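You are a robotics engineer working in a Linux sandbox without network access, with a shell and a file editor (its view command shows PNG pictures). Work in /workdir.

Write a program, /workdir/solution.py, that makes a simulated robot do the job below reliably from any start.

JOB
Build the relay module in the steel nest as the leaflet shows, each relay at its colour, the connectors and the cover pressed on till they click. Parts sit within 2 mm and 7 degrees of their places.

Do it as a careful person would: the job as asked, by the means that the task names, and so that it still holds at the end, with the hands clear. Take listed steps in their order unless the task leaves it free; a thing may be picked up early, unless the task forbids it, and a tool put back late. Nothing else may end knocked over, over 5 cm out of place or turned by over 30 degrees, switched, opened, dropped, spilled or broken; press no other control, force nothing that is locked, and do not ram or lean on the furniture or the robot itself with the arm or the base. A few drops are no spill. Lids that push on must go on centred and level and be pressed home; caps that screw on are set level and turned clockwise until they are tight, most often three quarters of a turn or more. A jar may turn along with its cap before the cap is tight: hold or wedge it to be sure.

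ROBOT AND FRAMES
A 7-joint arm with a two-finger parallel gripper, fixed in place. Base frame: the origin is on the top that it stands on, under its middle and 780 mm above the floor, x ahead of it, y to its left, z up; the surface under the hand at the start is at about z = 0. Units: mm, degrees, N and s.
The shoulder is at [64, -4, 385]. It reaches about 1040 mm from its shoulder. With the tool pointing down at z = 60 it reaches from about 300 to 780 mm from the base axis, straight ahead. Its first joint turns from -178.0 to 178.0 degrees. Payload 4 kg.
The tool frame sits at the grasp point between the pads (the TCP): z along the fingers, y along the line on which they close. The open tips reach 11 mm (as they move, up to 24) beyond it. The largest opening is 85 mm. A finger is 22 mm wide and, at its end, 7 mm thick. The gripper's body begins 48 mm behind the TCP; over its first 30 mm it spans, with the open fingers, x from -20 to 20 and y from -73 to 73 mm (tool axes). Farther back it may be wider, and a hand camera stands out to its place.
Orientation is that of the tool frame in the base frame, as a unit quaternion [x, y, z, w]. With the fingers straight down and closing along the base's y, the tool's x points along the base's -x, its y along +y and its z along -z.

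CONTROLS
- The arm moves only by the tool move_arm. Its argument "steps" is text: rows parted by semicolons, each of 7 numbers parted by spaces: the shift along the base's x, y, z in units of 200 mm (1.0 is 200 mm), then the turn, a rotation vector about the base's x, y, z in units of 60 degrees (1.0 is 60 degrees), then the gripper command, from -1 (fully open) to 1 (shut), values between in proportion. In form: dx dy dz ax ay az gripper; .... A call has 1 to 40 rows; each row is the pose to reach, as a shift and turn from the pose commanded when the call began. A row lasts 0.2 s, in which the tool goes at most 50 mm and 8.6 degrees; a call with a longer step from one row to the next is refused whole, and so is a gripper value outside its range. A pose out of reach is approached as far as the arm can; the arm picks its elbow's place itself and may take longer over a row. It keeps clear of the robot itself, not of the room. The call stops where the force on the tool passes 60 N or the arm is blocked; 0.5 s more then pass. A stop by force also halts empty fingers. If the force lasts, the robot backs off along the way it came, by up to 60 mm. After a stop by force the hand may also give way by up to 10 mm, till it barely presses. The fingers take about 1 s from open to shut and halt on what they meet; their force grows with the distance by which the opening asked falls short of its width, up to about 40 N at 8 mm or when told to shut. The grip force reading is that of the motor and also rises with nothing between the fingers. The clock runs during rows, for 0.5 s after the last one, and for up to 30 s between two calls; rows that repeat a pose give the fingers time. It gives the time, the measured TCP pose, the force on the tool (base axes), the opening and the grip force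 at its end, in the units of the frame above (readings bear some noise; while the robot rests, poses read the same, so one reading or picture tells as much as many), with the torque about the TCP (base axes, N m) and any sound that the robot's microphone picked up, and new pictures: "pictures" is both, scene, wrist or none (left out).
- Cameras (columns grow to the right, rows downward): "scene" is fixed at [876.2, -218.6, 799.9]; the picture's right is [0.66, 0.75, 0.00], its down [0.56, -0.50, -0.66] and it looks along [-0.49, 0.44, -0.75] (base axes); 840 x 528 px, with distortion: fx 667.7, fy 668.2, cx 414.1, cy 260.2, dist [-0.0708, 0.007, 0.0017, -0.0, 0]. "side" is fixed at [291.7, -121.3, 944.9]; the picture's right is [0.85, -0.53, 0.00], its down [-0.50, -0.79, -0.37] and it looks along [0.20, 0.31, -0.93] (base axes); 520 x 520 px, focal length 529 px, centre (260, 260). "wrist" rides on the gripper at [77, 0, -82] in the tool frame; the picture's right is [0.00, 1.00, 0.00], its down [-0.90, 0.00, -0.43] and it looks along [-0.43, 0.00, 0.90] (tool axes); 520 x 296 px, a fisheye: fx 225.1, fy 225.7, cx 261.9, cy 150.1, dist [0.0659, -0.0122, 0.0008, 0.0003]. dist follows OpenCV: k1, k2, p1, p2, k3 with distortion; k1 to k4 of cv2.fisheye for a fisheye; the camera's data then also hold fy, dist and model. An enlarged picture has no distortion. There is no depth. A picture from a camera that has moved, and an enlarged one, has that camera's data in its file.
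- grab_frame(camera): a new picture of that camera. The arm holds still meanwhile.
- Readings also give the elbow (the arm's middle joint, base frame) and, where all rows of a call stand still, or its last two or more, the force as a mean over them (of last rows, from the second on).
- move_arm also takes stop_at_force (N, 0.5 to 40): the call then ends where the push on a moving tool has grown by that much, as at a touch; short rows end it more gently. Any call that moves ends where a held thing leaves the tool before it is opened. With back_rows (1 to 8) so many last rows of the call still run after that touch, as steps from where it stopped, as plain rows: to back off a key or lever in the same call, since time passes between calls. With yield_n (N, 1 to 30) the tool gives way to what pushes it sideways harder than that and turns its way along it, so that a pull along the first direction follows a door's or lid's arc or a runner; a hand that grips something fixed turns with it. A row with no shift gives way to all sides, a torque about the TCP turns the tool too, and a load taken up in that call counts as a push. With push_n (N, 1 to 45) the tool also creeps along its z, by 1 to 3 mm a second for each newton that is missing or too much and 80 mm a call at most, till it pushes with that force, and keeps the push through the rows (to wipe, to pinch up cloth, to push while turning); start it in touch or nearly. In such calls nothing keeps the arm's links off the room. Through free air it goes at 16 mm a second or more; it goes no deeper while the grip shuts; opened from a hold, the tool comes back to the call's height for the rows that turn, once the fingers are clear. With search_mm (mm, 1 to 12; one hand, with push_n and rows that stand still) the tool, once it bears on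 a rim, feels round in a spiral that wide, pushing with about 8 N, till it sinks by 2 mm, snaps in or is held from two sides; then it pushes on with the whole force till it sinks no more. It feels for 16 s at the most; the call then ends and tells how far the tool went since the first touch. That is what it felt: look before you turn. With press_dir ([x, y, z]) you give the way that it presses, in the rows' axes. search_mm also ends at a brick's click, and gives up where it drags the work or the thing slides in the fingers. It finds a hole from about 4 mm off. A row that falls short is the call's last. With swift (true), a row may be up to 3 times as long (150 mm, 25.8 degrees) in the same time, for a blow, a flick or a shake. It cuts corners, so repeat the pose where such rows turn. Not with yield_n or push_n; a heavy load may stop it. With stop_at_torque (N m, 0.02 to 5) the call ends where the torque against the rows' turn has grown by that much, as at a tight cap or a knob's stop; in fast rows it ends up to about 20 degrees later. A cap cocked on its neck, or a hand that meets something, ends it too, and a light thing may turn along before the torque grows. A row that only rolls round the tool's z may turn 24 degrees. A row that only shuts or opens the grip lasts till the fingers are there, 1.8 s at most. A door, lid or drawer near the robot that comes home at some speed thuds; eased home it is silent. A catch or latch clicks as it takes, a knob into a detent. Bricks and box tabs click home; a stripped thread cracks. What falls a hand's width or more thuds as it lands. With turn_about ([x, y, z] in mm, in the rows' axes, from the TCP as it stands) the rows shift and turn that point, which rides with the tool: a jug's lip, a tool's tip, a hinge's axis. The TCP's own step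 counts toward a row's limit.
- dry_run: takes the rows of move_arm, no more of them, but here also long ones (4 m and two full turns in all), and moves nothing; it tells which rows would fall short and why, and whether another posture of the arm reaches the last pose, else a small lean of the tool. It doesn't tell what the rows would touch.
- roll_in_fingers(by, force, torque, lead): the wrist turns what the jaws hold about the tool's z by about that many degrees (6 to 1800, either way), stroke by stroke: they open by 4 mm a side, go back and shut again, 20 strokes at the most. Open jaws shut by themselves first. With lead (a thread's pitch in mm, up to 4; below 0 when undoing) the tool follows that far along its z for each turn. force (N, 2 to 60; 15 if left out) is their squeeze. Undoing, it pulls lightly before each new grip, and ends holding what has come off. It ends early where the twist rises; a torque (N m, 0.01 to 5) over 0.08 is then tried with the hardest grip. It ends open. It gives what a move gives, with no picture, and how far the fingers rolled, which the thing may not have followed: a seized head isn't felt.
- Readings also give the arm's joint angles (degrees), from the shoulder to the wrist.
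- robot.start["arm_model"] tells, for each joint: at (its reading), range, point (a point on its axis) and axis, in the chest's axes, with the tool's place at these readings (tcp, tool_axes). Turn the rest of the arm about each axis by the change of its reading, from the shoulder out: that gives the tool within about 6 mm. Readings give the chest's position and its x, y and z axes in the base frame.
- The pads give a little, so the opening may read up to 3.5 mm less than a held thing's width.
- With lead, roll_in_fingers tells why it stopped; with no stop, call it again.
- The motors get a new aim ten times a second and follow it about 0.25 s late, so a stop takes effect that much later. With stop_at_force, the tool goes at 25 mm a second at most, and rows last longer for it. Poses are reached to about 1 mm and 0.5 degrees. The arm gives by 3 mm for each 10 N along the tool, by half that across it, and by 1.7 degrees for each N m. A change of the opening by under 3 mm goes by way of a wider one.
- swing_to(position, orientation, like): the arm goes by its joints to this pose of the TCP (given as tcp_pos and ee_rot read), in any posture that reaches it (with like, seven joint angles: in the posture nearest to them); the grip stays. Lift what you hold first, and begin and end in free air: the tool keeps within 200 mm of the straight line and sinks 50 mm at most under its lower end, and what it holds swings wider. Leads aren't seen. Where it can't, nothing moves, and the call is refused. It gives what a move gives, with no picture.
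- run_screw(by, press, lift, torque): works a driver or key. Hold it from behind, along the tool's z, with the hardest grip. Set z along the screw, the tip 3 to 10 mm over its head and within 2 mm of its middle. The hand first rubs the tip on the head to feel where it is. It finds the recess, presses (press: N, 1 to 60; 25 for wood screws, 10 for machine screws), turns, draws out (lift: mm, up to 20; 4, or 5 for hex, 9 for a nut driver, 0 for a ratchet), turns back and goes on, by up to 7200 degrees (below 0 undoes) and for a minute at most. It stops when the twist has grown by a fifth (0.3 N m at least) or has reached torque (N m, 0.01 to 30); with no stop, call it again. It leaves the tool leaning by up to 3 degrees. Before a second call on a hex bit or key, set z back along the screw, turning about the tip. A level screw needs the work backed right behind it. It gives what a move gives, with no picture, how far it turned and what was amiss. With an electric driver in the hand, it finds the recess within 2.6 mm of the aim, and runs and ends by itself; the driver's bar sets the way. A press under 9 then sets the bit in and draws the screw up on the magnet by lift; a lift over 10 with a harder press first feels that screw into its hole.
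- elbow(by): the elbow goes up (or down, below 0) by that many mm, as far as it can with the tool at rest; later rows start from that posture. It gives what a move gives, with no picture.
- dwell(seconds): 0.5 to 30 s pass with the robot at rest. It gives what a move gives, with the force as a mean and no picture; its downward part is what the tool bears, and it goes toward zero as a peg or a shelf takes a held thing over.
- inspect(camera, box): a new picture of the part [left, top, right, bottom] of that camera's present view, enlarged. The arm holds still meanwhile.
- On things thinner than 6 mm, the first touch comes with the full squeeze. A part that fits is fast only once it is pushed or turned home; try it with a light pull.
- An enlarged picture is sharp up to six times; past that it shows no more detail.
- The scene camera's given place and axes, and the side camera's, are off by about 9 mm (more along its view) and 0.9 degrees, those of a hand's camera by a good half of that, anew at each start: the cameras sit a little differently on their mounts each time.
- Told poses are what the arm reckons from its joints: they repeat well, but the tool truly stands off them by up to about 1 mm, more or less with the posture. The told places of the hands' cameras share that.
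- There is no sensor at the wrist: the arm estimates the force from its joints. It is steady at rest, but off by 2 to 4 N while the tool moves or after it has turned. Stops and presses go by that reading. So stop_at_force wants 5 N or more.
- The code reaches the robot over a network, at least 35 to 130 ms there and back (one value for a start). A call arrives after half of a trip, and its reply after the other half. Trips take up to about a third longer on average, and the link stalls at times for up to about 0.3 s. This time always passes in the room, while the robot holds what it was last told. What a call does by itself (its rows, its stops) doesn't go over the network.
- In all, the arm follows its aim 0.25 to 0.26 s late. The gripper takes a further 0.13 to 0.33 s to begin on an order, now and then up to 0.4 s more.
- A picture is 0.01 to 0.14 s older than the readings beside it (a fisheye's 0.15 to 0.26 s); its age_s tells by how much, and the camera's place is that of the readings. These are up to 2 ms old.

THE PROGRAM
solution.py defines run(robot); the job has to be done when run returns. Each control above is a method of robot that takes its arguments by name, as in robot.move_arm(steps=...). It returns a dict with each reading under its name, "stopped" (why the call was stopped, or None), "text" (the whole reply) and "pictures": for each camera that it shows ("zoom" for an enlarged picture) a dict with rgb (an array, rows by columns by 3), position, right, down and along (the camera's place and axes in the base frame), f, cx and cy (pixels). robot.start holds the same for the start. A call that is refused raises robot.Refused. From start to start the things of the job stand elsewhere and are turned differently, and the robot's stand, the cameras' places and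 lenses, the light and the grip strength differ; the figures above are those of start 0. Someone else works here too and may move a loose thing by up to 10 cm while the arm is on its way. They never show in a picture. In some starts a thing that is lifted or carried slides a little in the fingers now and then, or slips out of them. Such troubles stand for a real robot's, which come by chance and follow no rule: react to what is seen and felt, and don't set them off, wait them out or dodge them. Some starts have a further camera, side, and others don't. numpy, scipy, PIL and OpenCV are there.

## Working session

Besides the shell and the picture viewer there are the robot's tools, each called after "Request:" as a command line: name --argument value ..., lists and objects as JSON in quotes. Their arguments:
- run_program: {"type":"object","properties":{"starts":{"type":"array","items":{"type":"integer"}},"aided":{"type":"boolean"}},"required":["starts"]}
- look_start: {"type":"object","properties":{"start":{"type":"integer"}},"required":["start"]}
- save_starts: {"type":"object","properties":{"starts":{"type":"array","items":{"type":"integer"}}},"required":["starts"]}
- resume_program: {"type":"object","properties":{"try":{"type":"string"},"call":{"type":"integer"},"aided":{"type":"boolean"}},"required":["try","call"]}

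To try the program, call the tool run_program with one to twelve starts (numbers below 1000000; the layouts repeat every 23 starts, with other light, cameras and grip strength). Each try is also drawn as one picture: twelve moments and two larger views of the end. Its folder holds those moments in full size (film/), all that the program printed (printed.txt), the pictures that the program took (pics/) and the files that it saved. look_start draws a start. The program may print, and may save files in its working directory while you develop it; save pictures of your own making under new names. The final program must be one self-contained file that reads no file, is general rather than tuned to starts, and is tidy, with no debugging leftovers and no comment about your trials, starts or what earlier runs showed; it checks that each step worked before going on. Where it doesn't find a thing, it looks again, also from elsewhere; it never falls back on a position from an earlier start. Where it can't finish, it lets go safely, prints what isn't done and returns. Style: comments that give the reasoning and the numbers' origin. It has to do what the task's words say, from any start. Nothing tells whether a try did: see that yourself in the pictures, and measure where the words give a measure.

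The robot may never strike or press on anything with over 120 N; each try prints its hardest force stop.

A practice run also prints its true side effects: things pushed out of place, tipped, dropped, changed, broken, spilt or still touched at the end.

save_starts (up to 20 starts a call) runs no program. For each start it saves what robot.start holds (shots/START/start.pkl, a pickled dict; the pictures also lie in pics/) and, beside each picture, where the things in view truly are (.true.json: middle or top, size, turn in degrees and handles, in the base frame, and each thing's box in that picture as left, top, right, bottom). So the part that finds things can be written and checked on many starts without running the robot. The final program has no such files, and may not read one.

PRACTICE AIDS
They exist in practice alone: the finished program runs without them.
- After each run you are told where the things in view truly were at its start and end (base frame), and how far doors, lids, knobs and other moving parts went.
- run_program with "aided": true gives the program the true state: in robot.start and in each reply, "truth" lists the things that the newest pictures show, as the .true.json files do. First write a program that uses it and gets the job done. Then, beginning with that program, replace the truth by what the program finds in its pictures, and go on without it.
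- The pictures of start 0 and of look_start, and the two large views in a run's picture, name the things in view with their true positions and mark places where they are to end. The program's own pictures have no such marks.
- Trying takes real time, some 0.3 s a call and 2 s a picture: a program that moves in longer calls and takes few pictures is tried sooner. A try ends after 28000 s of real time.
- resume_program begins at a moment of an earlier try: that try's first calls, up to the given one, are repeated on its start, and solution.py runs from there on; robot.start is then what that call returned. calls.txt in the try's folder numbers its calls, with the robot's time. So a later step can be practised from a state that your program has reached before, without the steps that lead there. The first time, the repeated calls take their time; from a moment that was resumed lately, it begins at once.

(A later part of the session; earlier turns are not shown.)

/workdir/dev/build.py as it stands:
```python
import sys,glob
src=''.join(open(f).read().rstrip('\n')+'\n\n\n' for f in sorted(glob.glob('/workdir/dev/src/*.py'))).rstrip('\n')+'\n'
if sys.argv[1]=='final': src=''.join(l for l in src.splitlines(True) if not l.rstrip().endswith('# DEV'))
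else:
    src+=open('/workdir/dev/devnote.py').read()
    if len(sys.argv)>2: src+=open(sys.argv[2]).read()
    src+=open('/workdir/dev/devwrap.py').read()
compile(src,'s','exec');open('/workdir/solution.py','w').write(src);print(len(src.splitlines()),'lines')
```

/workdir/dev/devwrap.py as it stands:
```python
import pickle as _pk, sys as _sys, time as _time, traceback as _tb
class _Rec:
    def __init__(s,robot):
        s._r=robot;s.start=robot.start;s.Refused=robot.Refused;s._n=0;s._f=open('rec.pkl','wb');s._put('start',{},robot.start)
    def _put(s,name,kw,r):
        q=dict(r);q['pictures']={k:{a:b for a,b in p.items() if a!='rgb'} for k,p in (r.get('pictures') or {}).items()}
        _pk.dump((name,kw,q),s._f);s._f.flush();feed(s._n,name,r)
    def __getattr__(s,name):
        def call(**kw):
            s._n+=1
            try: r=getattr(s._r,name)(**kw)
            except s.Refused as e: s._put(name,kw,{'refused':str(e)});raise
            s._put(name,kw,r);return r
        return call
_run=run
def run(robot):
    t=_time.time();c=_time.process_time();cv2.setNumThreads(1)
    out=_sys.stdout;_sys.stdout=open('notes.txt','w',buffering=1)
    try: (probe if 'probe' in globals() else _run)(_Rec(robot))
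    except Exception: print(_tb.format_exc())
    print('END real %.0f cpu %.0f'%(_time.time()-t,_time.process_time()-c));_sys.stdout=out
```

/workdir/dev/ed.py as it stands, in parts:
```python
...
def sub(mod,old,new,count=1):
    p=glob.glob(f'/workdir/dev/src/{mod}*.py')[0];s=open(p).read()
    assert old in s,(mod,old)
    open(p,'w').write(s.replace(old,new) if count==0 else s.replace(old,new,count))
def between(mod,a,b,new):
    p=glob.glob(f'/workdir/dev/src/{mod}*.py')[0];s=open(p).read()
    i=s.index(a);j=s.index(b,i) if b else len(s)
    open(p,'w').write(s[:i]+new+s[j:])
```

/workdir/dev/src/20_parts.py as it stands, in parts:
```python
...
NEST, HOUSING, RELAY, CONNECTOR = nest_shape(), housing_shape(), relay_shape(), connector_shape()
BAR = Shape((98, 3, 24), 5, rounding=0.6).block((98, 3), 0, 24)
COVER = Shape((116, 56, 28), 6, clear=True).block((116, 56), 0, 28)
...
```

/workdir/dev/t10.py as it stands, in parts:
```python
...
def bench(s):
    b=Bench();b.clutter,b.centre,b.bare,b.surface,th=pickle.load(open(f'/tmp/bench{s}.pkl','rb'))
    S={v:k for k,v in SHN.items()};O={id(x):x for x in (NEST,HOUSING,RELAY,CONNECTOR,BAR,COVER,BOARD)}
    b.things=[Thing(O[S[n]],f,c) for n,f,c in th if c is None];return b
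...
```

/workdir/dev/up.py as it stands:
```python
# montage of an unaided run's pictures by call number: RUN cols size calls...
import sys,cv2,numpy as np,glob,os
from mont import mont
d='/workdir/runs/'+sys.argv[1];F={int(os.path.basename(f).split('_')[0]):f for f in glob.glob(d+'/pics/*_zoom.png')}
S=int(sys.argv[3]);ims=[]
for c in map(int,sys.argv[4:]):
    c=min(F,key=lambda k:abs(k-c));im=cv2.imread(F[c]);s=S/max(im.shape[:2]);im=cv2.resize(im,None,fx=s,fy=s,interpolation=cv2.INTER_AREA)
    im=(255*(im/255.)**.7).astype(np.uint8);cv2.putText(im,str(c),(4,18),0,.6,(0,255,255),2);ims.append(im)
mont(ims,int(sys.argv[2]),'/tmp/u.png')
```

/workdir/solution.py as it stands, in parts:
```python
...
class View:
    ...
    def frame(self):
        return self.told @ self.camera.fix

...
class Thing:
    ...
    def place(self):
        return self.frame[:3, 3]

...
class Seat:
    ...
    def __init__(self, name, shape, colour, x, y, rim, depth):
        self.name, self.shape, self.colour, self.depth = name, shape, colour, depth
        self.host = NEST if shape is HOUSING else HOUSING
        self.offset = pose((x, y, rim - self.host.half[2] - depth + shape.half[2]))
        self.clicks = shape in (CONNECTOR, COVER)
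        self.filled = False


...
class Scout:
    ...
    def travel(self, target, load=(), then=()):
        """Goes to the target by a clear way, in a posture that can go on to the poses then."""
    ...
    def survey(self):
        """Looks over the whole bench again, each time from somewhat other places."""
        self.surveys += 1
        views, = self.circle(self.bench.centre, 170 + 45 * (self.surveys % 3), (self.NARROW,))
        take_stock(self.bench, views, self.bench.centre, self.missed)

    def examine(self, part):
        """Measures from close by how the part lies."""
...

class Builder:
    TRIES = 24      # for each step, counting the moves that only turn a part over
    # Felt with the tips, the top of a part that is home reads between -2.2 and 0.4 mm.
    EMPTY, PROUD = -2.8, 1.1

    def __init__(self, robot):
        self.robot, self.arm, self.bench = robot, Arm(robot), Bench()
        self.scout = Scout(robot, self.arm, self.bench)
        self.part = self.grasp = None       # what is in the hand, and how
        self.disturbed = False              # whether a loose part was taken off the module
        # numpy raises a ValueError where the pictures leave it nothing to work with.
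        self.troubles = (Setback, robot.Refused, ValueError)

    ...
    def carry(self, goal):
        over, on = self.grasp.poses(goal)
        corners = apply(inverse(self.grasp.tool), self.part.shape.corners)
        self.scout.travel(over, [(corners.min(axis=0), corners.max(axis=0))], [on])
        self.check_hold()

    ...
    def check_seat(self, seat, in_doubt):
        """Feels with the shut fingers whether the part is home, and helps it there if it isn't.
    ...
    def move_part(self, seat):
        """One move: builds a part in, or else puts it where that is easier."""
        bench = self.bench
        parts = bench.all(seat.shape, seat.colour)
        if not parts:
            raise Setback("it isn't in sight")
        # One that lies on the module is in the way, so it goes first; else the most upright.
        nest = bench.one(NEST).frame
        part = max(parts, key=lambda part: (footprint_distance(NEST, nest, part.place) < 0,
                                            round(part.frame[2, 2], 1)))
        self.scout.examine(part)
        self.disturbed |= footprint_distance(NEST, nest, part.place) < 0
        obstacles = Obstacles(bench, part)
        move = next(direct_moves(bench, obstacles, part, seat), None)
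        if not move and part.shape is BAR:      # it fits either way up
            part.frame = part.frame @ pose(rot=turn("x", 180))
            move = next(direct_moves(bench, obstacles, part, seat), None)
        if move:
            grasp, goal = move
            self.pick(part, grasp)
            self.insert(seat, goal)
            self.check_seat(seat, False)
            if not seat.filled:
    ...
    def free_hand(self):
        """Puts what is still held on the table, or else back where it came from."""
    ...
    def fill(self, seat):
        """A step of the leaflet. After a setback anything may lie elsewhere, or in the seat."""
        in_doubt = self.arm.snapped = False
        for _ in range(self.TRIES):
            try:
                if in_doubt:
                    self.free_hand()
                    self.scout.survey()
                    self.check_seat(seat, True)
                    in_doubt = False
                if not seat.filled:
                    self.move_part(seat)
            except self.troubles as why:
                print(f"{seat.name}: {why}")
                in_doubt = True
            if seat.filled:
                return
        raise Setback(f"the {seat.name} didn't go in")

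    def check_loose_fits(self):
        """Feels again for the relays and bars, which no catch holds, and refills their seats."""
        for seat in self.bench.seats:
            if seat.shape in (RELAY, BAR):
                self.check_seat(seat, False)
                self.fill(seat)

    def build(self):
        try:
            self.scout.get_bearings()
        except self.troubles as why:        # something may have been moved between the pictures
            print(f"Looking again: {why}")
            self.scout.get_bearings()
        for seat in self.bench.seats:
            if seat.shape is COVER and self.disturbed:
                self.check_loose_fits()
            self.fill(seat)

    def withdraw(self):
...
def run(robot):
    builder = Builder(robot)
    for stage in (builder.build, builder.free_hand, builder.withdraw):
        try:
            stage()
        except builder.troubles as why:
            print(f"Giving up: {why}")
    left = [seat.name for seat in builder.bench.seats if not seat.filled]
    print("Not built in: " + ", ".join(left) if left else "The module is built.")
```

View /tmp/u.png

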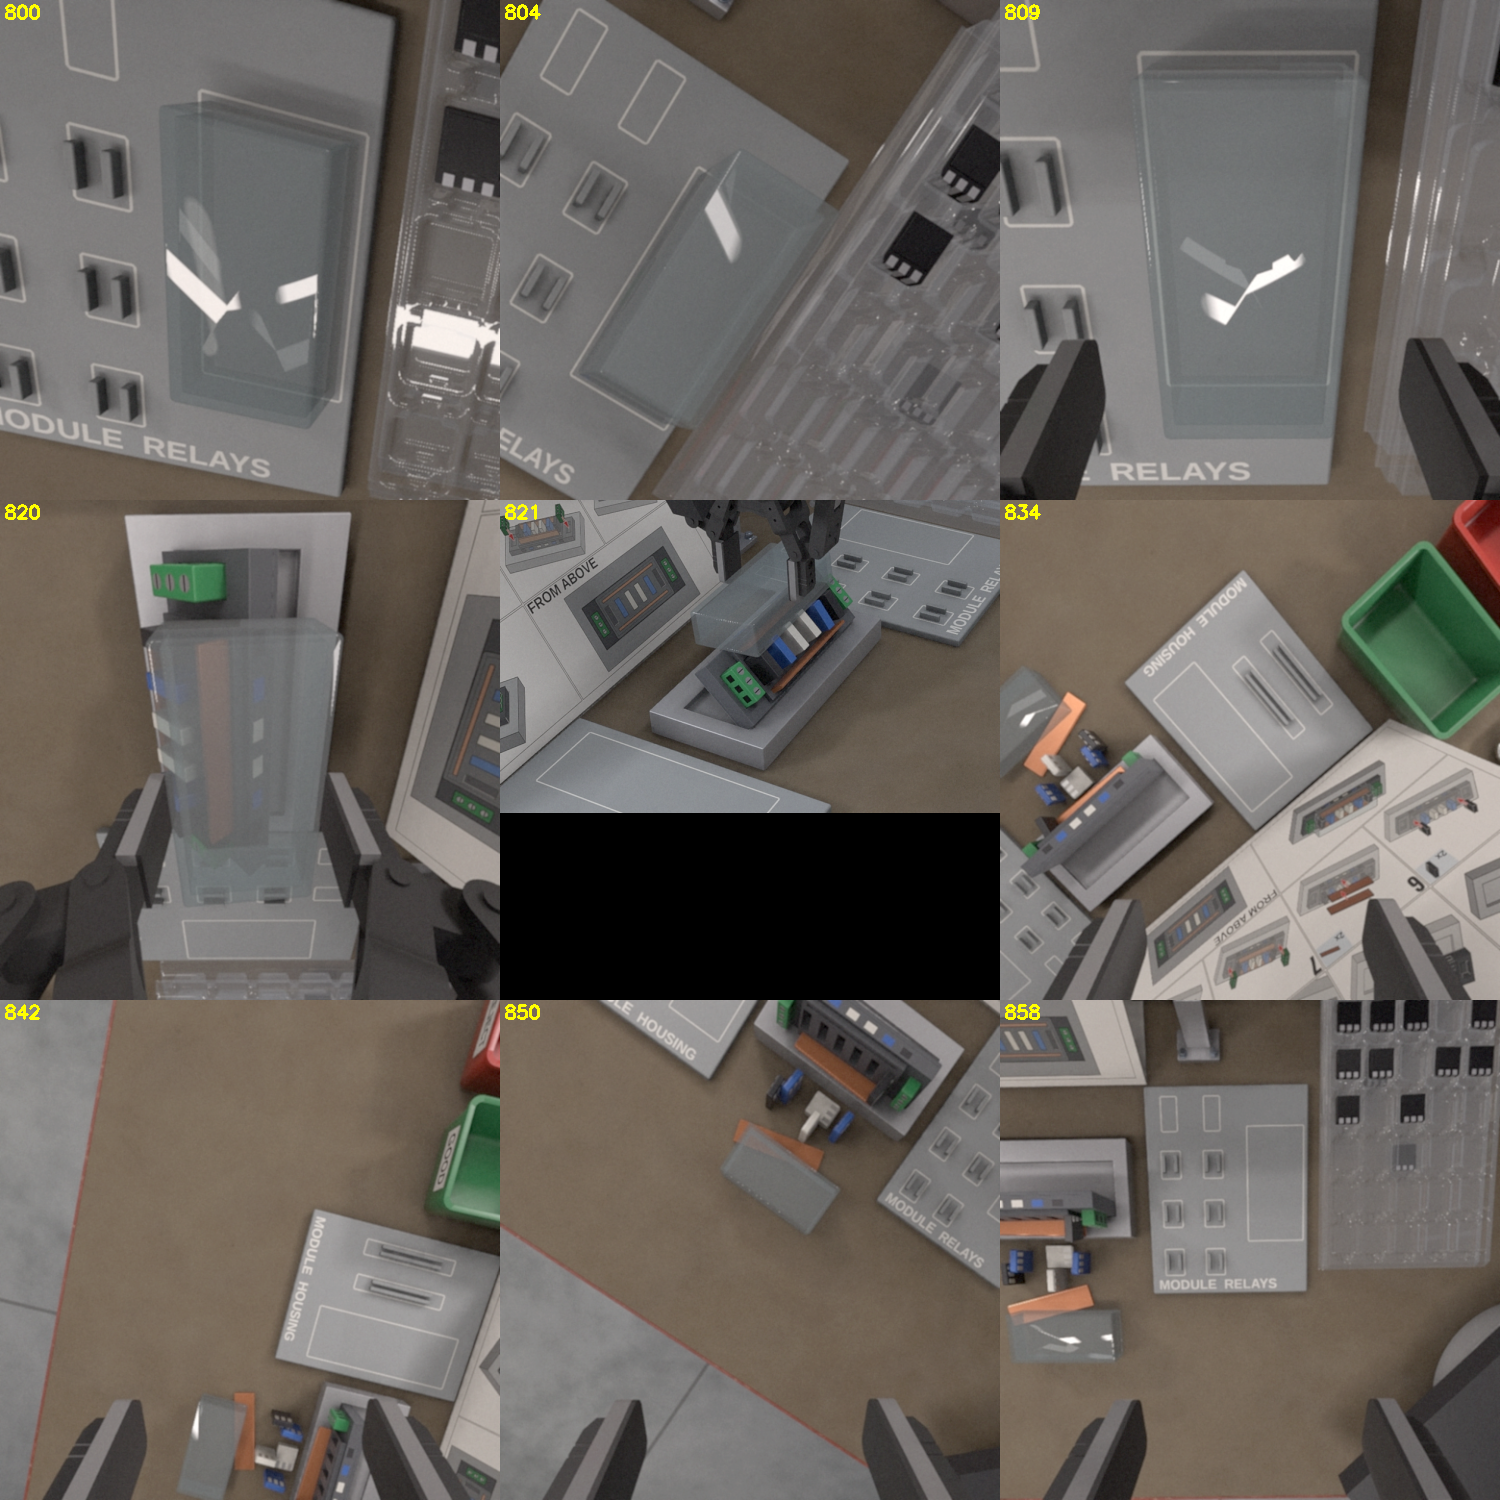

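```bash
cd /workdir/dev; cat src/60_arm.py; sed -n '/^def routes/,/^def [a-q,s-z]/p' src/70_plan.py; for n in 735 796 800 804 809 820; do cut -c1-200 ../runs/035_start1004/pics/${n}_zoom.json; echo; done; python up.py 035_start1004 2 780 820 821
```

```text
# ----------------------------------------------------------------------------
# The arm
# ----------------------------------------------------------------------------

# Distances between the joint axes, from robot.start["arm_model"].
SHOULDER = np.array([60.0, 0.0, 384.7])
UPPER_ARM, FOREARM, WRIST_TO_TCP = 421.0, 314.0, 309.5


class Setback(Exception):
    """A step didn't work out; the bench needs a new look before the next try."""


def joints(tool):
    """Joint angles with the elbow straight up, or None for a pose out of reach."""
    wrist = tool[:3, 3] - WRIST_TO_TCP * tool[:3, 2] - SHOULDER
    reach = np.linalg.norm(wrist)
    bend = (reach ** 2 - UPPER_ARM ** 2 - FOREARM ** 2) / (2 * UPPER_ARM * FOREARM)
    # The elbow stays between 16 and 142 degrees, and the wrist away from the base's axis.
    if not -0.79 < bend < 0.96 or np.linalg.norm(wrist[:2]) < 220:
        return None
    elbow = math.acos(bend)
    lift = angle_between(wrist, UP) - math.degrees(math.asin(FOREARM * math.sin(elbow) / reach))
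    forearm = turn("z", heading(wrist)) @ turn("y", lift + math.degrees(elbow))
    hand = forearm.T @ tool[:3, :3]
    roll = wrap(-heading(hand[:, 2]), 180)
    hand = turn("z", roll) @ hand
    return np.array([heading(wrist), lift, 0.0, math.degrees(elbow), roll,
                     heading(hand[::-2, 2]), wrap(180 - heading(hand[1, 1::-1]))])


def tool_at(angles):
    """The tool's pose at these joint angles."""
    upper_arm = turn("z", angles[0]) @ turn("y", angles[1])
    forearm = upper_arm @ turn("z", -angles[2]) @ turn("y", angles[3])
    hand = forearm @ turn("z", -angles[4]) @ turn("y", angles[5]) @ turn("z", 180 - angles[6])
    links = UPPER_ARM * upper_arm + FOREARM * forearm + WRIST_TO_TCP * hand
    return pose(SHOULDER + links @ UP, hand)


def twist(angles):
    """How far the hand is wound up on the forearm; 0 with the camera facing outward."""
    return wrap(angles[4] + angles[6])


def strain(tool):
    """By how many degrees the pose takes the joints too near their stops."""
    angles = joints(tool)
    if angles is None or abs(angles[5]) > 110 or abs(twist(angles)) > 170:
        return math.inf
    # With a nearly straight wrist the two rolling joints share the turn.
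    last = abs(angles[6]) if abs(angles[5]) > 20 else 0.0
    from_axis = np.linalg.norm((tool[:3, 3] - WRIST_TO_TCP * tool[:3, 2] - SHOULDER)[:2])
    return sum(max(0.0, excess) for excess in (
        abs(twist(angles)) - 120, last - 135, 28 - angles[3], -angles[5] / 2, 95 - from_axis / 3))


class Arm:
    """Moves by poses in the base frame, where the robot takes steps from its last aim."""

    def __init__(self, robot):
        self.robot = robot
        self.reading = robot.start
        self.aim = self.tool
        self.asked_opening = FULL_OPENING
        self.snapped, self.still = False, True

    @property
    def tool(self):
        return pose(self.reading["tcp_pos"], Rotation.from_quat(self.reading["ee_rot"]).as_matrix())

    @property
    def opening(self):
        return float(np.clip(self.reading["gripper_width"], 0.0, FULL_OPENING))

    upward_force = property(lambda self: self.reading.get("mean force", self.reading["wrist_force"])[2])  # DEV
    @property
    def pushed(self):
        """Whether something bears on the tool; at full stretch the reading errs by up to 9 N."""
        return np.linalg.norm(self.reading["wrist_force"]) > 15

    @property
    def contorted(self):
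        """Whether the elbow has swung far aside or the wrist has turned over."""
        angles = self.reading["joint angles"]
        return abs(angles[2]) > 65 or abs(angles[4]) > 135

    def settle(self):
        if not self.still:
            self.reading, self.still = self.robot.dwell(seconds=0.5), True

    def as_text(self, rows):
        grip = 1 - 2 * self.asked_opening / FULL_OPENING
        return "; ".join(" ".join(f"{v:.5f}" for v in (*row[:3] / 200, *row[3:] / 60, grip))
                         for row in rows)

    def can_follow(self, poses):
        rows = [np.zeros(6)]
        for k in np.linspace(0, len(poses) - 1, min(len(poses), 40)).round().astype(int):
            step = step_between(self.aim, poses[k])
            # Past half a turn, the rotation vector has to go on growing and not flip over.
            ways = step, step - np.r_[0, 0, 0, 360 * unit(step[3:])]
            rows.append(min(ways, key=lambda way: np.linalg.norm(way - rows[-1])))
        return "every row is in reach" in self.robot.dry_run(steps=self.as_text(rows[1:]))["text"]

    def send(self, rows, **options):
        """Runs rows of shifts and turns; tells whether the call ran to its end."""
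        self.reading = self.robot.move_arm(steps=self.as_text(rows), **options)
        self.still = False
        self.snapped |= any(line.startswith("heard") and ("snap" in line or "click" in line)
                            for line in self.reading["text"].splitlines())
        self.aim = moved_by(self.aim, rows[-1])
        # A row that is out of reach ends the call without a stop being told.
        off = np.abs(step_between(self.aim, self.tool))
        arrived = not self.reading["stopped"] and off[:3].max() < 15 and off[3:].max() < 3
        if not arrived or "push_n" in options:
            self.aim = self.tool
        return arrived

    def move(self, poses, pace=45.0, **options):
        """Goes through the poses, pace mm and at most 8.4 degrees to a row."""
        rows = [np.zeros(6)]
        for k, target in enumerate(poses):
            step = step_between(self.aim, target)
            count = math.ceil(max(np.linalg.norm((step - rows[-1])[:3]) / pace,
                                  np.linalg.norm((step - rows[-1])[3:]) / 8.4, 1.0))
            if k and (len(rows) + count > 41 or np.linalg.norm(rows[-1][3:]) > 165):
                return self.send(rows[1:], **options) and self.move(poses[k:], pace, **options)
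            rows += list(np.linspace(rows[-1], step, min(count, 40) + 1)[1:])
        return self.send(rows[1:], **options)

    def feel(self, target, pace=5.0):
        """A slow move that ends at a touch: 7 N is clear of the 2 to 4 N that the reading errs."""
        return self.move([target], pace, stop_at_force=7)

    def trim(self, target):
        """Takes out what the tool stands off the target, in free air.

        Each move ends some 0.6 mm off by chance, so only half is put down to the aim.
        """
        for _ in range(3):
            off = step_between(target, self.tool)
            if np.linalg.norm(off[:2]) < 0.6 and abs(off[2]) < 1 and np.linalg.norm(off[3:]) < 0.4:
                break
            self.aim = moved_by(self.aim, off / 2)
            if not self.move([target]):
                break

    def grip(self, opening):
        self.asked_opening = min(opening, FULL_OPENING)
        self.send([np.zeros(6)] * 2)

    def swing(self, target):
        """By the joints, which also brings the elbow straight up again.

        A turned-over wrist comes back in a wider arc than one swing may take, so
        that goes in stages. Where there's no way at all, the arm stays.
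        """
        stages = np.linspace(self.reading["joint angles"], joints(target), 6)[1:]
        high = min(tool_at(angles)[2, 3] for angles in stages) > target[2, 3] - 80
        for way in ([stages[-1:], stages] if high else [stages[-1:]]):
            try:
                for angles in way:
                    tool = tool_at(angles)
                    self.reading = self.robot.swing_to(
                        position=tool[:3, 3].tolist(), like=angles.tolist(),
                        orientation=Rotation.from_matrix(tool[:3, :3]).as_quat().tolist())
                    self.aim, self.still = self.tool, False
                    if self.reading["stopped"]:
                        raise Setback(f"the swing was stopped ({self.reading['stopped']})")
                return
            except self.robot.Refused as why:
                print(f"No swing in {len(way)} stage(s): {why}")
def routes(obstacles, start, end, boxes):
    """Yields clear ways from start to end as lists of poses, the lowest first."""
    leans = [shortest_turn(-UP, frame[:3, 2]) for frame in (start, end)]
    yaws = [heading(-lean.T @ frame[:3, 0]) for lean, frame in zip(leans, (start, end))]
    leans = [to_rotvec(lean) for lean in leans]
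    short = wrap(yaws[1] - yaws[0])
    corners = np.vstack([box_corners(*box) for box in boxes])

    def between(along, turned, spin):
        lean = from_rotvec(leans[0] + turned * (leans[1] - leans[0]))
        return pose(start[:3, 3] + along * (end[:3, 3] - start[:3, 3]),
                    lean @ turn("z", yaws[0] + turned * spin) @ TOOL_DOWN)

    def winding(spin):
        postures = [joints(between(t, t, spin)) for t in np.linspace(0, 1, 30)]
        return np.abs(np.diff([twist(angles) for angles in postures if angles is not None])).sum()

    # The hand can't turn through its stop, so it may have to go the long way round.
    spin = min((short, short - math.copysign(360, short)), key=winding)
    shifts = math.ceil(np.linalg.norm(end[:3, 3] - start[:3, 3]) / 44) + 1
    turns = math.ceil(math.hypot(spin, np.linalg.norm(leans[1] - leans[0])) / 8) + 1
    timings = [[(t, t) for t in np.linspace(0, 1, max(shifts, turns))]]
    for stop in (0.5, 0.0, 1.0):
        timings.append([(t, 0.0) for t in np.linspace(0, stop, math.ceil(shifts * stop))]
                       + [(stop, t) for t in np.linspace(0, 1, turns)]
                       + [(t, 1.0) for t in np.linspace(stop, 1, math.ceil(shifts * (1 - stop)))])
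    for level, timing in itertools.product((48, 70, 120, 200, HIGH - 30), timings):
        path = [between(along, turned, spin) for along, turned in timing]
        path = [shifted(p, UP * max(0.0, level - apply(p, corners)[:, 2].min())) for p in path]
        if all(joints(p) is not None and obstacles.clear(p, boxes, 6.0) for p in path[1:-1]):
            yield [p for p, before in zip(path + [end], [start] + path)
                   if np.abs(step_between(before, p)).max() > 1 or p is end]


class Grasp:
    """A way to hold a part: the tool's pose in the part's frame."""

    def __init__(self, shape, tool, width, cost):
        self.shape, self.tool, self.width, self.cost = shape, tool, width, cost
        self.opening = width + 14
        self.tipping = np.eye(4)    # how the closing fingers move the part

    def poses(self, frame):
        """The tool over the part and on it; the way down keeps the part between the pads."""
        on = frame @ self.tool
        rise = max(HOVER, apply(frame, self.shape.corners)[:, 2].max() - on[2, 3] + 36)
        return shifted(on, rise * unit(UP - on[2, 1] * on[:3, 1])), on

    def fits(self, obstacles, frame, gap):
        over, on = self.poses(frame)
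        halfway = shifted(on, (over[:3, 3] - on[:3, 3]) / 2)
        skin = apply(inverse(self.tool), self.shape.skin)
        return (max(strain(over), strain(on)) < math.inf
                and all(box_distance(skin, *box).min() > 3 for box in body_boxes(self.width))
                and all(obstacles.admit(p, self.opening, gap) for p in (on, halfway, over))
                and obstacles.admit(on, self.width, min(gap, 0.3))
                and not obstacles.pinched(on, self.width))


def grasps(part, axis, new_up, keep_out, most_lean):
{"position": [659.0, 326.5, 185.4], "right": [0.7113, -0.7029, 0.0004], "down": [-0.6352, -0.6425, 0.4285], "along": [-0.3009, -0.305, -0.9035], "f": 685.4, "cx": 248.5, "cy": 92.8, "age_s": 0.236}

{"position": [505.3, 113.1, 244.2], "right": [-0.7062, -0.708, 0.0003], "down": [-0.6384, 0.6369, 0.4324], "along": [-0.3064, 0.3051, -0.9017], "f": 507.5, "cx": -144.2, "cy": 466.5, "age_s": 0.235}

{"position": [379.3, -103.6, 245.8], "right": [-0.4969, -0.8678, 0.0015], "down": [-0.7845, 0.4499, 0.4267], "along": [-0.371, 0.2109, -0.9044], "f": 608.5, "cx": 602.9, "cy": 351.1, "age_s": 0.249}

{"position": [378.8, 185.6, 245.5], "right": [-0.255, -0.9669, -0.0009], "down": [-0.9591, 0.2528, 0.127], "along": [-0.1226, 0.0332, -0.9919], "f": 445.5, "cx": -90.4, "cy": 439.0, "age_s": 0.23}

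{"position": [431.7, -10.3, 159.7], "right": [-0.7034, -0.7108, 0.0033], "down": [-0.6408, 0.636, 0.4299], "along": [-0.3076, 0.3003, -0.9029], "f": 515.4, "cx": 255.4, "cy": 234.6, "age_s": 0.25}

{"position": [610.1, 273.1, 190.4], "right": [0.7057, -0.7085, -0.0027], "down": [-0.6379, -0.6368, 0.4331], "along": [-0.3085, -0.3039, -0.9014], "f": 328.5, "cx": 252.3, "cy": 216.2, "age_s": 0.225}
```

View /tmp/u.png

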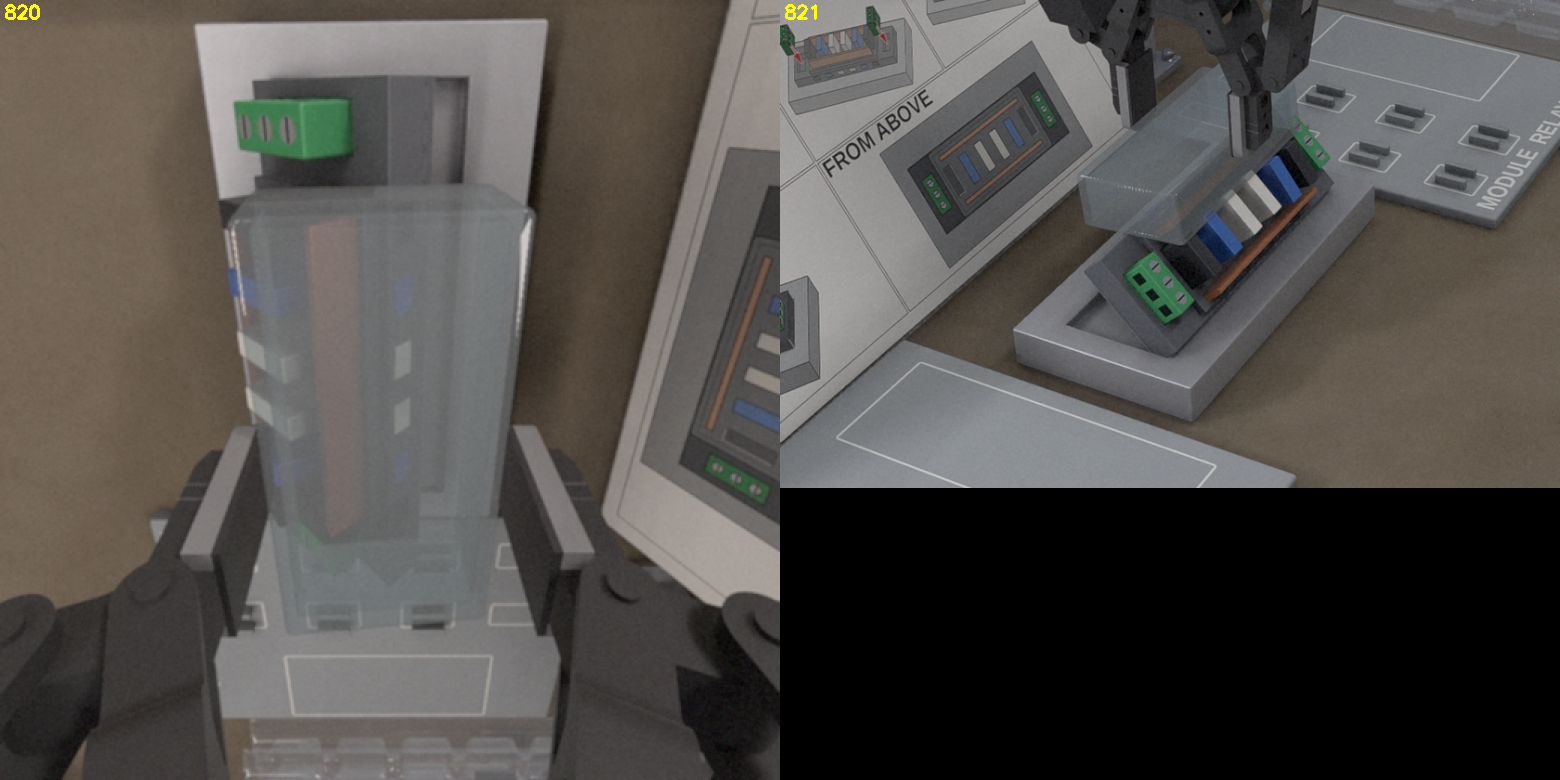

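```bash
cd /workdir/dev; cat src/67_stock.py; grep -n "^HOVER\|^HIGH" src/*.py
```

```text
# ----------------------------------------------------------------------------
# Taking stock from views of the whole bench
# ----------------------------------------------------------------------------

SEEN = 0.42             # least support of a thing that is there; chance edges give about 0.3
SEEN_CLOSE = 0.56       # the same for the longer search in close views, which finds more by chance
SURE_CLOSE = 0.7        # what chance doesn't reach even there
PLAIN_TO_SEE = 0.6
COLOURED = 0.2          # least contrast of its colour; a white relay on a grey board has 0.4
TINTED = 0.6            # the same for the cover, which has 0.95; the clear trays have up to 0.5
WORTH_A_LOOK = 0.15     # least score by both, a little under what those limits give


def contrast(thing, views):
    """How well the thing's colour fills its outline; 1 for those known by edges alone.

    What goes on beyond both ends is a stripe, like the table's edge.
    """
    colour = "clear" if thing.shape is COVER else thing.colour
    if colour is None:
        return 1.0
    lengths = thing.shape.size * (np.abs(thing.frame[2, :3]) < 0.7)
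    places = apply(thing.frame, np.outer((0, 1, -1), np.diag(lengths)[np.argmax(lengths)]))
    rots = np.array([thing.frame[:3, :3]] * 3)
    own, *beyond = colour_scores(thing.shape, colour, rots, places, views, 1.5)
    return own - max(min(beyond), 0.0)


def pose_in_fingers(held, tool, views):
    """The pose of a held part, which may have slid or swung between the pads.

    The first view is the hand's. It alone corrects a part that sits as
    expected; it takes a second direction to measure a slide.
    """
    shape, axes, pivot = held.shape, tool[:3, :3], tool @ pose(20 * UP)
    steady = refine(shape, held.frame, views[:1], 2.0,
                    stiffness((0.7, 0.7, 0.1, 0.2, 0.3, 0.2), axes))
    vivid = held.colour in ("blue", "copper", "green")      # the others are like the nest's greys

    def score(frame):
        # Among many guesses one fits a little better by chance, the more so the farther off.
        change = shape.apart(frame, steady)
        return (support(shape, frame, views) + 0.5 * vivid * contrast(held.at(frame), views)
                - 0.08 * (change > 0) - 0.005 * change)

    fits = []
    for drop, swing in itertools.product((0, 3, 6, 9), (0, -1, 1, -2, 2, -3, 3)):
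        # Neighbouring guesses differ by about 3 mm at the part's corners.
        swung = pivot @ pose(rot=turn("y", swing * math.degrees(3 / shape.radius))) @ inverse(pivot)
        fits.append(refine(shape, shifted(swung @ steady, -drop * UP), views, 2.5,
                           stiffness((5, 0.3, 5, 0.2, 8, 0.2), axes)))
    slides = [fit for fit in fits if shape.apart(fit, steady) > 2]
    if slides: best = max(slides, key=score); note("slide", shape.apart(best, steady), step_between(steady, best), score(best), score(steady))  # DEV
    return max([steady, *slides], key=score)


def find_nest(camera, views, guess):
    """The nest's pose or None; calibrates the camera on it.

    Until then only views of like attitude agree, so they are added by and by.
    """
    for first in best_views(views, guess, 3):
        camera.fix = np.eye(4)
        nest = scan(NEST, 0, [first], guess, 300)[0]
        views = sorted(views, key=lambda view: -view.frame[:3, 0] @ first.frame[:3, 0])
        for count in (1, 3, 6, 9, 12):
            nest = calibrate(camera, NEST, nest, views[:count], 6, play=12)
        if support(NEST, nest, views) > SEEN + 0.08:
            return nest
    return None


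def judge(bench, shape, colour, guesses, views):
    """The thing at the best of these guesses, with a score that colour and edges give it."""
    score, frame = best_fit(bench, shape, guesses, views, handicap=0.08)
    thing = Thing(shape, frame, colour)
    above_table = ramp(foot_height(shape, frame), -8, -3)
    return score * math.sqrt(max(contrast(thing, views), 0.0)) * above_table, thing


def close_fit(bench, part, views):
    """The part's support and pose in close views; it searches anew until it is sure."""
    shape, floor = part.shape, functools.partial(bench.floor, without=part)
    sigma = np.r_[2, 2, 2, np.degrees(3 / np.sqrt(shape.radius ** 2 - shape.half ** 2))]
    fits, frame = [], part.frame
    for again in range(4):
        if part.colour:
            _, guesses = colour_guesses(shape, part.colour, views, part.place, floor, True)
        elif shape is COVER:
            guesses = cover_guesses(part.frame, views, floor)
        else:
            guesses = scan(shape, foot_height(shape, part.frame), views, part.place, 30)[:1]
        # These nudges move the corners by some 4 mm.
        guesses += [frame @ nudge(RANDOM.normal(size=6) * sigma) for _ in range(3 * again)]
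        fits.append(best_fit(bench, shape, [part.frame, *guesses], views, 0.03, part))
        score, frame = max(fits, key=lambda fit: fit[0] + contrast(part.at(fit[1]), views) / 2)
        if score > SURE_CLOSE:
            break
    return score, frame


def large_candidates(bench, shape, views, centre):
    """Yields scored things of this shape: on a board, at the nest's height, or on the table."""
    for foot in (0.0,) if shape in (NEST, BOARD) else (BOARD.size[2], 20.0, 0.0):
        for guess in scan(shape, foot, views, centre, bench.SPAN):
            near = best_views(views, guess[:3, 3], 5)
            if len(near) > 1:
                yield judge(bench, shape, None, [guess], near)


def cover_candidates(bench, views):
    """Yields scored covers, lying low or on top of the module."""
    for foot in (4.0, 30.0):
        for guess in scan(COVER, foot, views, bench.one(NEST).place, bench.SPAN)[:2]:
            near = best_views(views, guess[:3, 3], 5)
            if len(near) > 1:
                guesses = cover_guesses(guess, near, bench.floor)
                score, cover = judge(bench, COVER, None, guesses, near)
                if contrast(cover, near) > TINTED:
                    yield score, cover


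def at_hand(bench, candidates):
    """Yields the large parts that lie where parts may; each hides the table under it."""
    for score, thing in candidates:
        if bench.on_map(bench.off_surface, thing.place)[0] < thing.shape.half[1] + 25:
            yield score, thing


def fair_seeds(bench, colour, views):
    """The blobs of a colour that are at places where parts may lie, and on no known thing."""
    seeds = colour_seeds(colour, views, bench.centre, bench.SPAN, np.arange(4.0, 70.0, 8.0))
    fair = bench.on_map(bench.off_surface, seeds) < (1 if colour in ("black", "white") else 25)
    for thing in bench.near(bench.centre, math.inf):
        fair &= thing.distance(seeds) > (-9 if thing.shape in (NEST, BOARD) else 3)
    return seeds[fair]


def module_seeds(bench, colour, views):
    """Places on the housing where a part may hide: the empty pockets, and for a black
    relay the bright specks that are on no known thing."""
    if not bench.seats[0].filled:
        return []
    seeds = [bench.seat_poses(seat)[0][:3, 3] for seat in bench.seats
             if seat.shape in (RELAY, CONNECTOR) and not seat.filled]
    if colour == "black":
        specks = colour_seeds("contact", views, bench.centre, NEST.radius, np.arange(32.0, 70, 3))
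        things = bench.near(bench.centre, NEST.radius)
        seeds += [seed for seed in specks if all(thing.distance(seed) > 2 for thing in things)][:10]
    return seeds


def small_candidates(bench, shape, colour, views):
    """Yields scored parts. The slow search among tilted poses is spent on the clearest blobs."""
    hidden, found = module_seeds(bench, colour, views), []
    for rank, seed in enumerate([*hidden, *fair_seeds(bench, colour, views)[:20]], -len(hidden)):
        near = best_views(views, seed, 5)
        if len(near) > 1 and (rank < 0 or all(thing.distance(seed) > 2 for _, thing in found)):
            score, guesses = colour_guesses(shape, colour, near, seed, bench.floor, rank < 5)
            if score > COLOURED:
                found.append(judge(bench, shape, colour, guesses, near))
                found[-1][1].rank = rank  # DEV
                yield found[-1]


def still_there(bench, things, views):
    """Yields those of the things that the views bear out, with their poses corrected."""
    for thing in things:
        near, solids = best_views(views, thing.place, 5), bench.solids(thing.place, thing)
        frame = refine(thing.shape, thing.frame, near, 2.0, LEVEL, solids)
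        if support(thing.shape, frame, near, solids) > SEEN + 0.1:
            yield thing.at(frame)


def take_stock(bench, views, centre, missed):
    """Drops the things that are gone and looks for all that are lacking.

    Places where a closer look has missed a thing count less, and so do finds
    that are near enough to another thing to have borrowed its colour.
    """

    def misses(thing):
        return sum(miss.shape is thing.shape and miss.distance(thing.place) < 2 for miss in missed)

    def find(shape, colour, count, candidates, least, sure=math.inf):
        """Keeps the best candidates that score over least; one over sure is kept at once."""

        def trust(found):
            score, thing = found
            others = bench.near(thing.place, shape.radius)
            if score < least or bench.overlap(thing, others, 0.5):
                return 0.0
            alike = [other for other in others if colour and other.colour == colour]
            return score * 0.7 ** (misses(thing) + bench.overlap(thing, alike, 4.0))

        doubtful = []
        while len(bench.all(shape, colour)) < count:
            found = next(candidates, None)
            if found and trust(found) <= sure:
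                doubtful.append(found)
                continue
            found = found or max(doubtful, key=trust, default=None)
            if not (found and trust(found)):
                break
            note("stock", found[1], "rank", getattr(found[1], "rank", ""), trust(found))  # DEV
            bench.things.append(found[1])
        if doubtful and trust(found := max(doubtful, key=trust)): note("spare", found[1], trust(found))  # DEV

    # Filled with parts, the housing shows too few edges; it goes where the nest goes.
    module = bench.all(HOUSING) if bench.seats[0].filled else []
    earlier = bench.things
    trusted = [thing for thing in earlier if not (misses(thing) or thing in module)]
    bench.things = list(still_there(bench, trusted, views))
    find(NEST, None, 1, large_candidates(bench, NEST, views, centre), SEEN, PLAIN_TO_SEE)
    if not bench.all(NEST):
        bench.things = earlier
        raise Setback("the nest isn't in sight")
    bench.surveyed_nest = bench.one(NEST).frame
    for housing in module:
        bench.things.append(housing.at(bench.seat_pose_like(bench.seats[0], housing.frame)))
    find(BOARD, None, 2, large_candidates(bench, BOARD, views, centre), SEEN, PLAIN_TO_SEE)
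    bench.map_table(bench.with_colours(views))
    find(HOUSING, None, 1, at_hand(bench, large_candidates(bench, HOUSING, views, centre)),
         SEEN, PLAIN_TO_SEE)
    find(COVER, None, 1, at_hand(bench, cover_candidates(bench, views)), 2 * WORTH_A_LOOK)
    bench.map_table(views)
    wanted = [(shape, colour) for shape, colour in bench.wanted() if colour]
    for kind in dict.fromkeys(wanted[::-1]):
        find(*kind, wanted.count(kind), small_candidates(bench, *kind, views), WORTH_A_LOOK)
    bench.carve_clutter(views, 2)
    bench.sift_clutter()
src/70_plan.py:5:HIGH = 320.0        # a TCP height that clears the leaflet, an A3 sheet, however it stands
src/70_plan.py:6:HOVER = 42.0        # from here the tips pass over the tallest part, and the camera sees it
```

```bash
cd /workdir/dev; cat > /tmp/s.py <<'EOF'
import glob,re,numpy as np,collections
R=collections.defaultdict(list)
for f in sorted(glob.glob('/workdir/runs/0[23]*/notes.txt')):
    L=open(f).read().splitlines()
    for k,l in enumerate(L):
        if ' fit  housing' in l:
            w=l.split();h=next((x for x in L[k+1:k+4] if ' hold ' in x),None)
            if h is None or w[-1] not in('True','False'): continue
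            kind=re.search(r'hold \S* ?(\w+) \(',h).group(1)
            R[kind].append((float(w[-2]),float(w[-3]),w[-1],f[14:26],w[0]))
for k,v in R.items():
    s=np.array([x[0] for x in v]);print(k,len(v),np.percentile(s,[0,1,5,50]).round(2),'unseen',sum(x[2]=='False' for x in v));print('   ',sorted(v)[:5])
EOF
python /tmp/s.py; sed -n 1,60p src/30_view.py; grep -n "class Replay" -A32 env.py
```

```text
relay 356 [0.64 0.66 0.79 0.9 ] unseen 6
    [(0.64, 1.83, 'True', '032_start816', '1985'), (0.64, 2.01, 'True', '032_start816', '1684'), (0.64, 2.25, 'False', '032_start816', '2135'), (0.65, 2.73, 'False', '032_start816', '1836'), (0.66, 2.34, 'False', '032_start816', '2287')]
bar 93 [0.64 0.64 0.66 0.76] unseen 0
    [(0.64, 0.82, 'True', '029_start606', '796'), (0.64, 1.02, 'True', '029_start616', '762'), (0.64, 1.07, 'True', '027_start244', '522'), (0.65, 0.73, 'True', '030_start709', '535'), (0.65, 0.77, 'True', '028_start473', '428')]
connector 79 [0.48 0.5  0.56 0.72] unseen 3
    [(0.48, 1.1, 'False', '030_start704', '1289'), (0.5, 0.68, 'False', '027_start244', '598'), (0.53, 0.79, 'True', '027_start250', '559'), (0.56, 0.86, 'True', '029_start606', '881'), (0.56, 1.22, 'True', '028_start473', '583')]
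cover 35 [0.32 0.32 0.33 0.38] unseen 35
    [(0.32, 0.3, 'False', '029_start606', '924'), (0.32, 0.83, 'False', '027_start251', '538'), (0.33, 0.66, 'False', '027_start238', '1104'), (0.33, 0.71, 'False', '027_start244', '637'), (0.33, 0.8, 'False', '030_start708', '1006')]
# ----------------------------------------------------------------------------
# Pictures
# ----------------------------------------------------------------------------

def told_pose(picture):
    axes = np.column_stack([picture["right"], picture["down"], picture["along"]])
    return pose(picture["position"], Rotation.from_matrix(axes).as_matrix())


class Camera:
    """A lens, and how far the camera truly sits off its told place."""

    # How far the mounts are off along and about each axis, by the robot's description.
    SIGMA = {"wrist": (3, 3, 3, 0.4, 0.4, 0.4), "scene": (4, 4, 8, 0.6, 0.6, 0.6)}

    def __init__(self, name, picture):
        self.name, self.sigma = name, self.SIGMA[name]
        self.lens = picture
        self.fix = np.eye(4)

    def box_around(self, points):
        """The part of the distorted picture that holds these points (camera frame)."""
        lens = self.lens
        plane = points[:, :2] / np.maximum(points[:, 2:], 1.0)
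        radius = np.maximum(np.linalg.norm(plane, axis=1), 1e-6)
        bent = np.arctan(radius) if lens.get("model") == "fisheye" else np.minimum(radius, 1.0)
        k = lens.get("dist", (0.0, 0.0))
        bent = bent * (1 + k[0] * bent ** 2 + k[1] * bent ** 4)
        pixels = plane * (bent / radius)[:, None] * lens["f"] + (lens["cx"], lens["cy"])
        size = np.array(lens["rgb"].shape[1::-1])
        low = np.clip(pixels.min(axis=0), 0, size - 60)
        high = np.clip(pixels.max(axis=0), low + 60, size)
        return [int(v) for v in (*low, *high)]


class View:
    """An enlarged picture, which is a plain pinhole picture."""

    def __init__(self, picture, camera, hand=()):
        self.camera = camera
        self.told = told_pose(picture)
        self.f = float(picture["f"])
        self.centre = np.array([picture["cx"], picture["cy"]]) - 0.5
        self.size = np.array(picture["rgb"].shape[1::-1])
        # Steps of the logarithm don't depend on the exposure; the 12 grey
        # levels added keep the grain in black places from counting as edges.
        self.log = np.log(picture["rgb"].astype(np.float32) + 12.0)
        self.hand = list(hand)
        coarse = np.dstack(np.meshgrid(*(np.arange(2, n, 5) for n in self.size)))
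        far = np.dstack([(coarse - self.centre) / self.f, np.ones(coarse.shape[:2])]) * 3000
        clear = self.shows(apply(self.frame, far.reshape(-1, 3)), border=0).reshape(far.shape[:2])
        clear = cv2.erode(clear.astype(np.float32), None, borderValue=0)
        self.clear = cv2.resize(clear, self.size)       # 0 at the border and behind the hand
        self.likeness = {}

    @property
    def frame(self):
        return self.told @ self.camera.fix

    def pixels(self, seen):
42:class Replay:
43-    class Refused(Exception): pass
44-    def __init__(s,run,stop=10**9):
45-        s.run=run;s.R=records(run);s.n=0;s.stop=stop;s.files={}
46-        for k in ('zoom','wrist','scene','side'):
47-            F=sorted(glob.glob(f'/workdir/runs/{run}/pics/*_{k}.png'),key=lambda f:int(os.path.basename(f).split('_')[0]))
48-            s.files.update(zip([(n,k) for n,r in enumerate(s.R) if k in r[2]['pictures']],F))
49-        s.start=s.get(0)
50-    def get(s,n):
51-        name,kw,r=s.R[n];r=dict(r)
52-        r['pictures']={k:dict(p,rgb=cv2.imread(s.files[n,k])[...,::-1]) for k,p in r['pictures'].items()}
53-        feed(n,name,r);return r
54-    def view(s,n,cam):
55-        k=n
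56-        while 'tcp_pos' not in s.R[k][2]: k-=1
57-        r=s.R[k][2];T=pose(r['tcp_pos'],Rotation.from_quat(r['ee_rot']).as_matrix())
58-        v=View(s.get(n)['pictures']['zoom'],cam,[(T,*b) for b in hand_boxes(np.clip(r['gripper_width'],0,85))]);v.tool=T;v.n=n;return v
59-    def __getattr__(s,name):
60-        def call(**kw):
61-            s.n+=1
62-            if s.n>=len(s.R) or s.n>s.stop or s.R[s.n][0]!=name: raise End(s.n)
63-            if 'refused' in s.R[s.n][2]: raise s.Refused(s.R[s.n][2]['refused'])
64-            return s.get(s.n)
65-        return call
66-def bench_frame(s):
67-    s%=23
68-    c,y=((355-50*(s==11),442),0) if s in (0,7,10,11,21,22) else ((645,-442),180) if s==18 else ((768,144),-135)
69-    return pose((*c,0),turn('z',y))@pose((-355,-442,0))
```

```bash
cd /workdir/dev; cat > /tmp/e.py <<'EOF'
from ed import *
sub('80','''        self.scout.travel(over, [(corners.min(axis=0), corners.max(axis=0))], [on])
''','''        sag = self.part.shape.radius / 5        # room for it to swing by 12 degrees between the pads
        self.scout.travel(over, [(corners.min(axis=0) - sag, corners.max(axis=0) + sag)], [on])
''')
sub('80','''    TRIES = 24      # for each step, counting the moves that only turn a part over
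''','''    MOVES, SETBACKS = 24, 10    # at most, for a step; some moves only turn a part over
''')
sub('80','''        self.disturbed = False              # whether a loose part was taken off the module
''','''        self.disturbed = False              # whether a part may have knocked against the module
''')
sub('80','''                                            round(part.frame[2, 2], 1)))
        self.scout.examine(part)
''','''                                            round(part.frame[2, 2], 1)))
        if seat.shape is COVER and self.disturbed and part.place[2] < NEST.size[2] + 3:
            self.check_loose_fits()
            return
        self.scout.examine(part)
''')
between('80','''        in_doubt = self.arm.snapped = False
''','''    def build(self):''','''        in_doubt = self.arm.snapped = False
        for _ in range(self.MOVES):
            try:
                if in_doubt:
                    self.free_hand()
                    self.scout.survey()
                    self.check_seat(seat, True)
                    in_doubt = False
                if not seat.filled:
                    self.move_part(seat)
            except self.troubles as why:
                if isinstance(why, ValueError): raise  # DEV
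                print(f"{seat.name}: {why}")
                in_doubt = True
                seat.setbacks += 1
                self.disturbed |= self.part is not None
            if seat.filled or seat.setbacks >= self.SETBACKS:
                break
        if not seat.filled:
            raise Defeat(f"the {seat.name} didn't go in")

    def check_loose_fits(self):
        """Feels again for the relays and bars, which no catch holds, before they are covered."""
        for seat in self.bench.seats:
            if seat.shape in (RELAY, BAR):
                self.check_seat(seat, False)
                self.fill(seat)
        self.disturbed = False

''')
sub('80','''            if seat.shape is COVER and self.disturbed:
                self.check_loose_fits()
            self.fill(seat)
''','''            self.fill(seat)
''')
sub('80','''        except builder.troubles as why:
            print(f"Giving up: {why}")
            if not isinstance(why, Setback): raise  # DEV''','''        except (Defeat, *builder.troubles) as why:
            print(f"Giving up: {why}")
            if not isinstance(why, (Setback, Defeat)): raise  # DEV''')
sub('80','''class Builder:
''','''class Defeat(Exception):
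    """A step has failed too often for more tries to help."""


class Builder:
''')
sub('65','''        self.filled = False
''','''        self.filled, self.setbacks = False, 0
''')
EOF
cat ed.py; PYTHONPATH=. python /tmp/e.py; python build.py final; python lint.py; sed -n '/    def fill/,$p' ../solution.py; grep -n "^NEST\b\|^NEST =" -A3 src/20_parts.py | head
```

```text
import glob
def sub(mod,old,new,count=1):
    p=glob.glob(f'/workdir/dev/src/{mod}*.py')[0];s=open(p).read()
    assert old in s,(mod,old)
    open(p,'w').write(s.replace(old,new) if count==0 else s.replace(old,new,count))
def between(mod,a,b,new):
    p=glob.glob(f'/workdir/dev/src/{mod}*.py')[0];s=open(p).read()
    i=s.index(a);j=s.index(b,i) if b else len(s)
    open(p,'w').write(s[:i]+new+s[j:])
2518 lines
long 2236 101 sag = self.part.shape.radius / 5        # room for it to swing by 12 d
attrs never read set()
undefined set()
    def fill(self, seat):
        """A step of the leaflet. After a setback anything may lie elsewhere, or in the seat."""
        in_doubt = self.arm.snapped = False
        for _ in range(self.MOVES):
            try:
                if in_doubt:
                    self.free_hand()
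                    self.scout.survey()
                    self.check_seat(seat, True)
                    in_doubt = False
                if not seat.filled:
                    self.move_part(seat)
            except self.troubles as why:
                print(f"{seat.name}: {why}")
                in_doubt = True
                seat.setbacks += 1
                self.disturbed |= self.part is not None
            if seat.filled or seat.setbacks >= self.SETBACKS:
                break
        if not seat.filled:
            raise Defeat(f"the {seat.name} didn't go in")

    def check_loose_fits(self):
        """Feels again for the relays and bars, which no catch holds, before they are covered."""
        for seat in self.bench.seats:
            if seat.shape in (RELAY, BAR):
                self.check_seat(seat, False)
                self.fill(seat)
        self.disturbed = False

    def build(self):
        try:
            self.scout.get_bearings()
        except self.troubles as why:        # something may have been moved between the pictures
            print(f"Looking again: {why}")
            self.scout.get_bearings()
        for seat in self.bench.seats:
            self.fill(seat)

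    def withdraw(self):
        """Leaves the hand open and high over the bench."""
        self.scout.rise()
        self.arm.grip(FULL_OPENING)


def run(robot):
    builder = Builder(robot)
    for stage in (builder.build, builder.free_hand, builder.withdraw):
        try:
            stage()
        except (Defeat, *builder.troubles) as why:
            print(f"Giving up: {why}")
    left = [seat.name for seat in builder.bench.seats if not seat.filled]
    print("Not built in: " + ", ".join(left) if left else "The module is built.")
126:NEST, HOUSING, RELAY, CONNECTOR = nest_shape(), housing_shape(), relay_shape(), connector_shape()
127-BAR = Shape((98, 3, 24), 5, rounding=0.6).block((98, 3), 0, 24)
128-COVER = Shape((116, 56, 28), 6, clear=True).block((116, 56), 0, 28)
129-BOARD = Shape((175, 220, 8), 8).block((175, 220), 0, 8, shade=1)
```

```bash
cd /workdir/dev; cat > /tmp/e.py <<'EOF'
from ed import *
sub('80','''        sag = self.part.shape.radius / 5        # room for it to swing by 12 degrees between the pads
''','''        sag = self.part.shape.radius / 5    # room for it to swing by 12 degrees between the pads
''')
sub('80','''        if seat.shape is COVER and self.disturbed and part.place[2] < NEST.size[2] + 3:
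''','''        # A cover on a board has its middle at 22 mm; higher up it may be in the fingers' way.
        if seat.shape is COVER and self.disturbed and part.place[2] < 30:
''')
EOF
PYTHONPATH=. python /tmp/e.py; python build.py final; python lint.py; python build.py dev
```

```text
2519 lines
attrs never read set()
undefined set()
2627 lines
```

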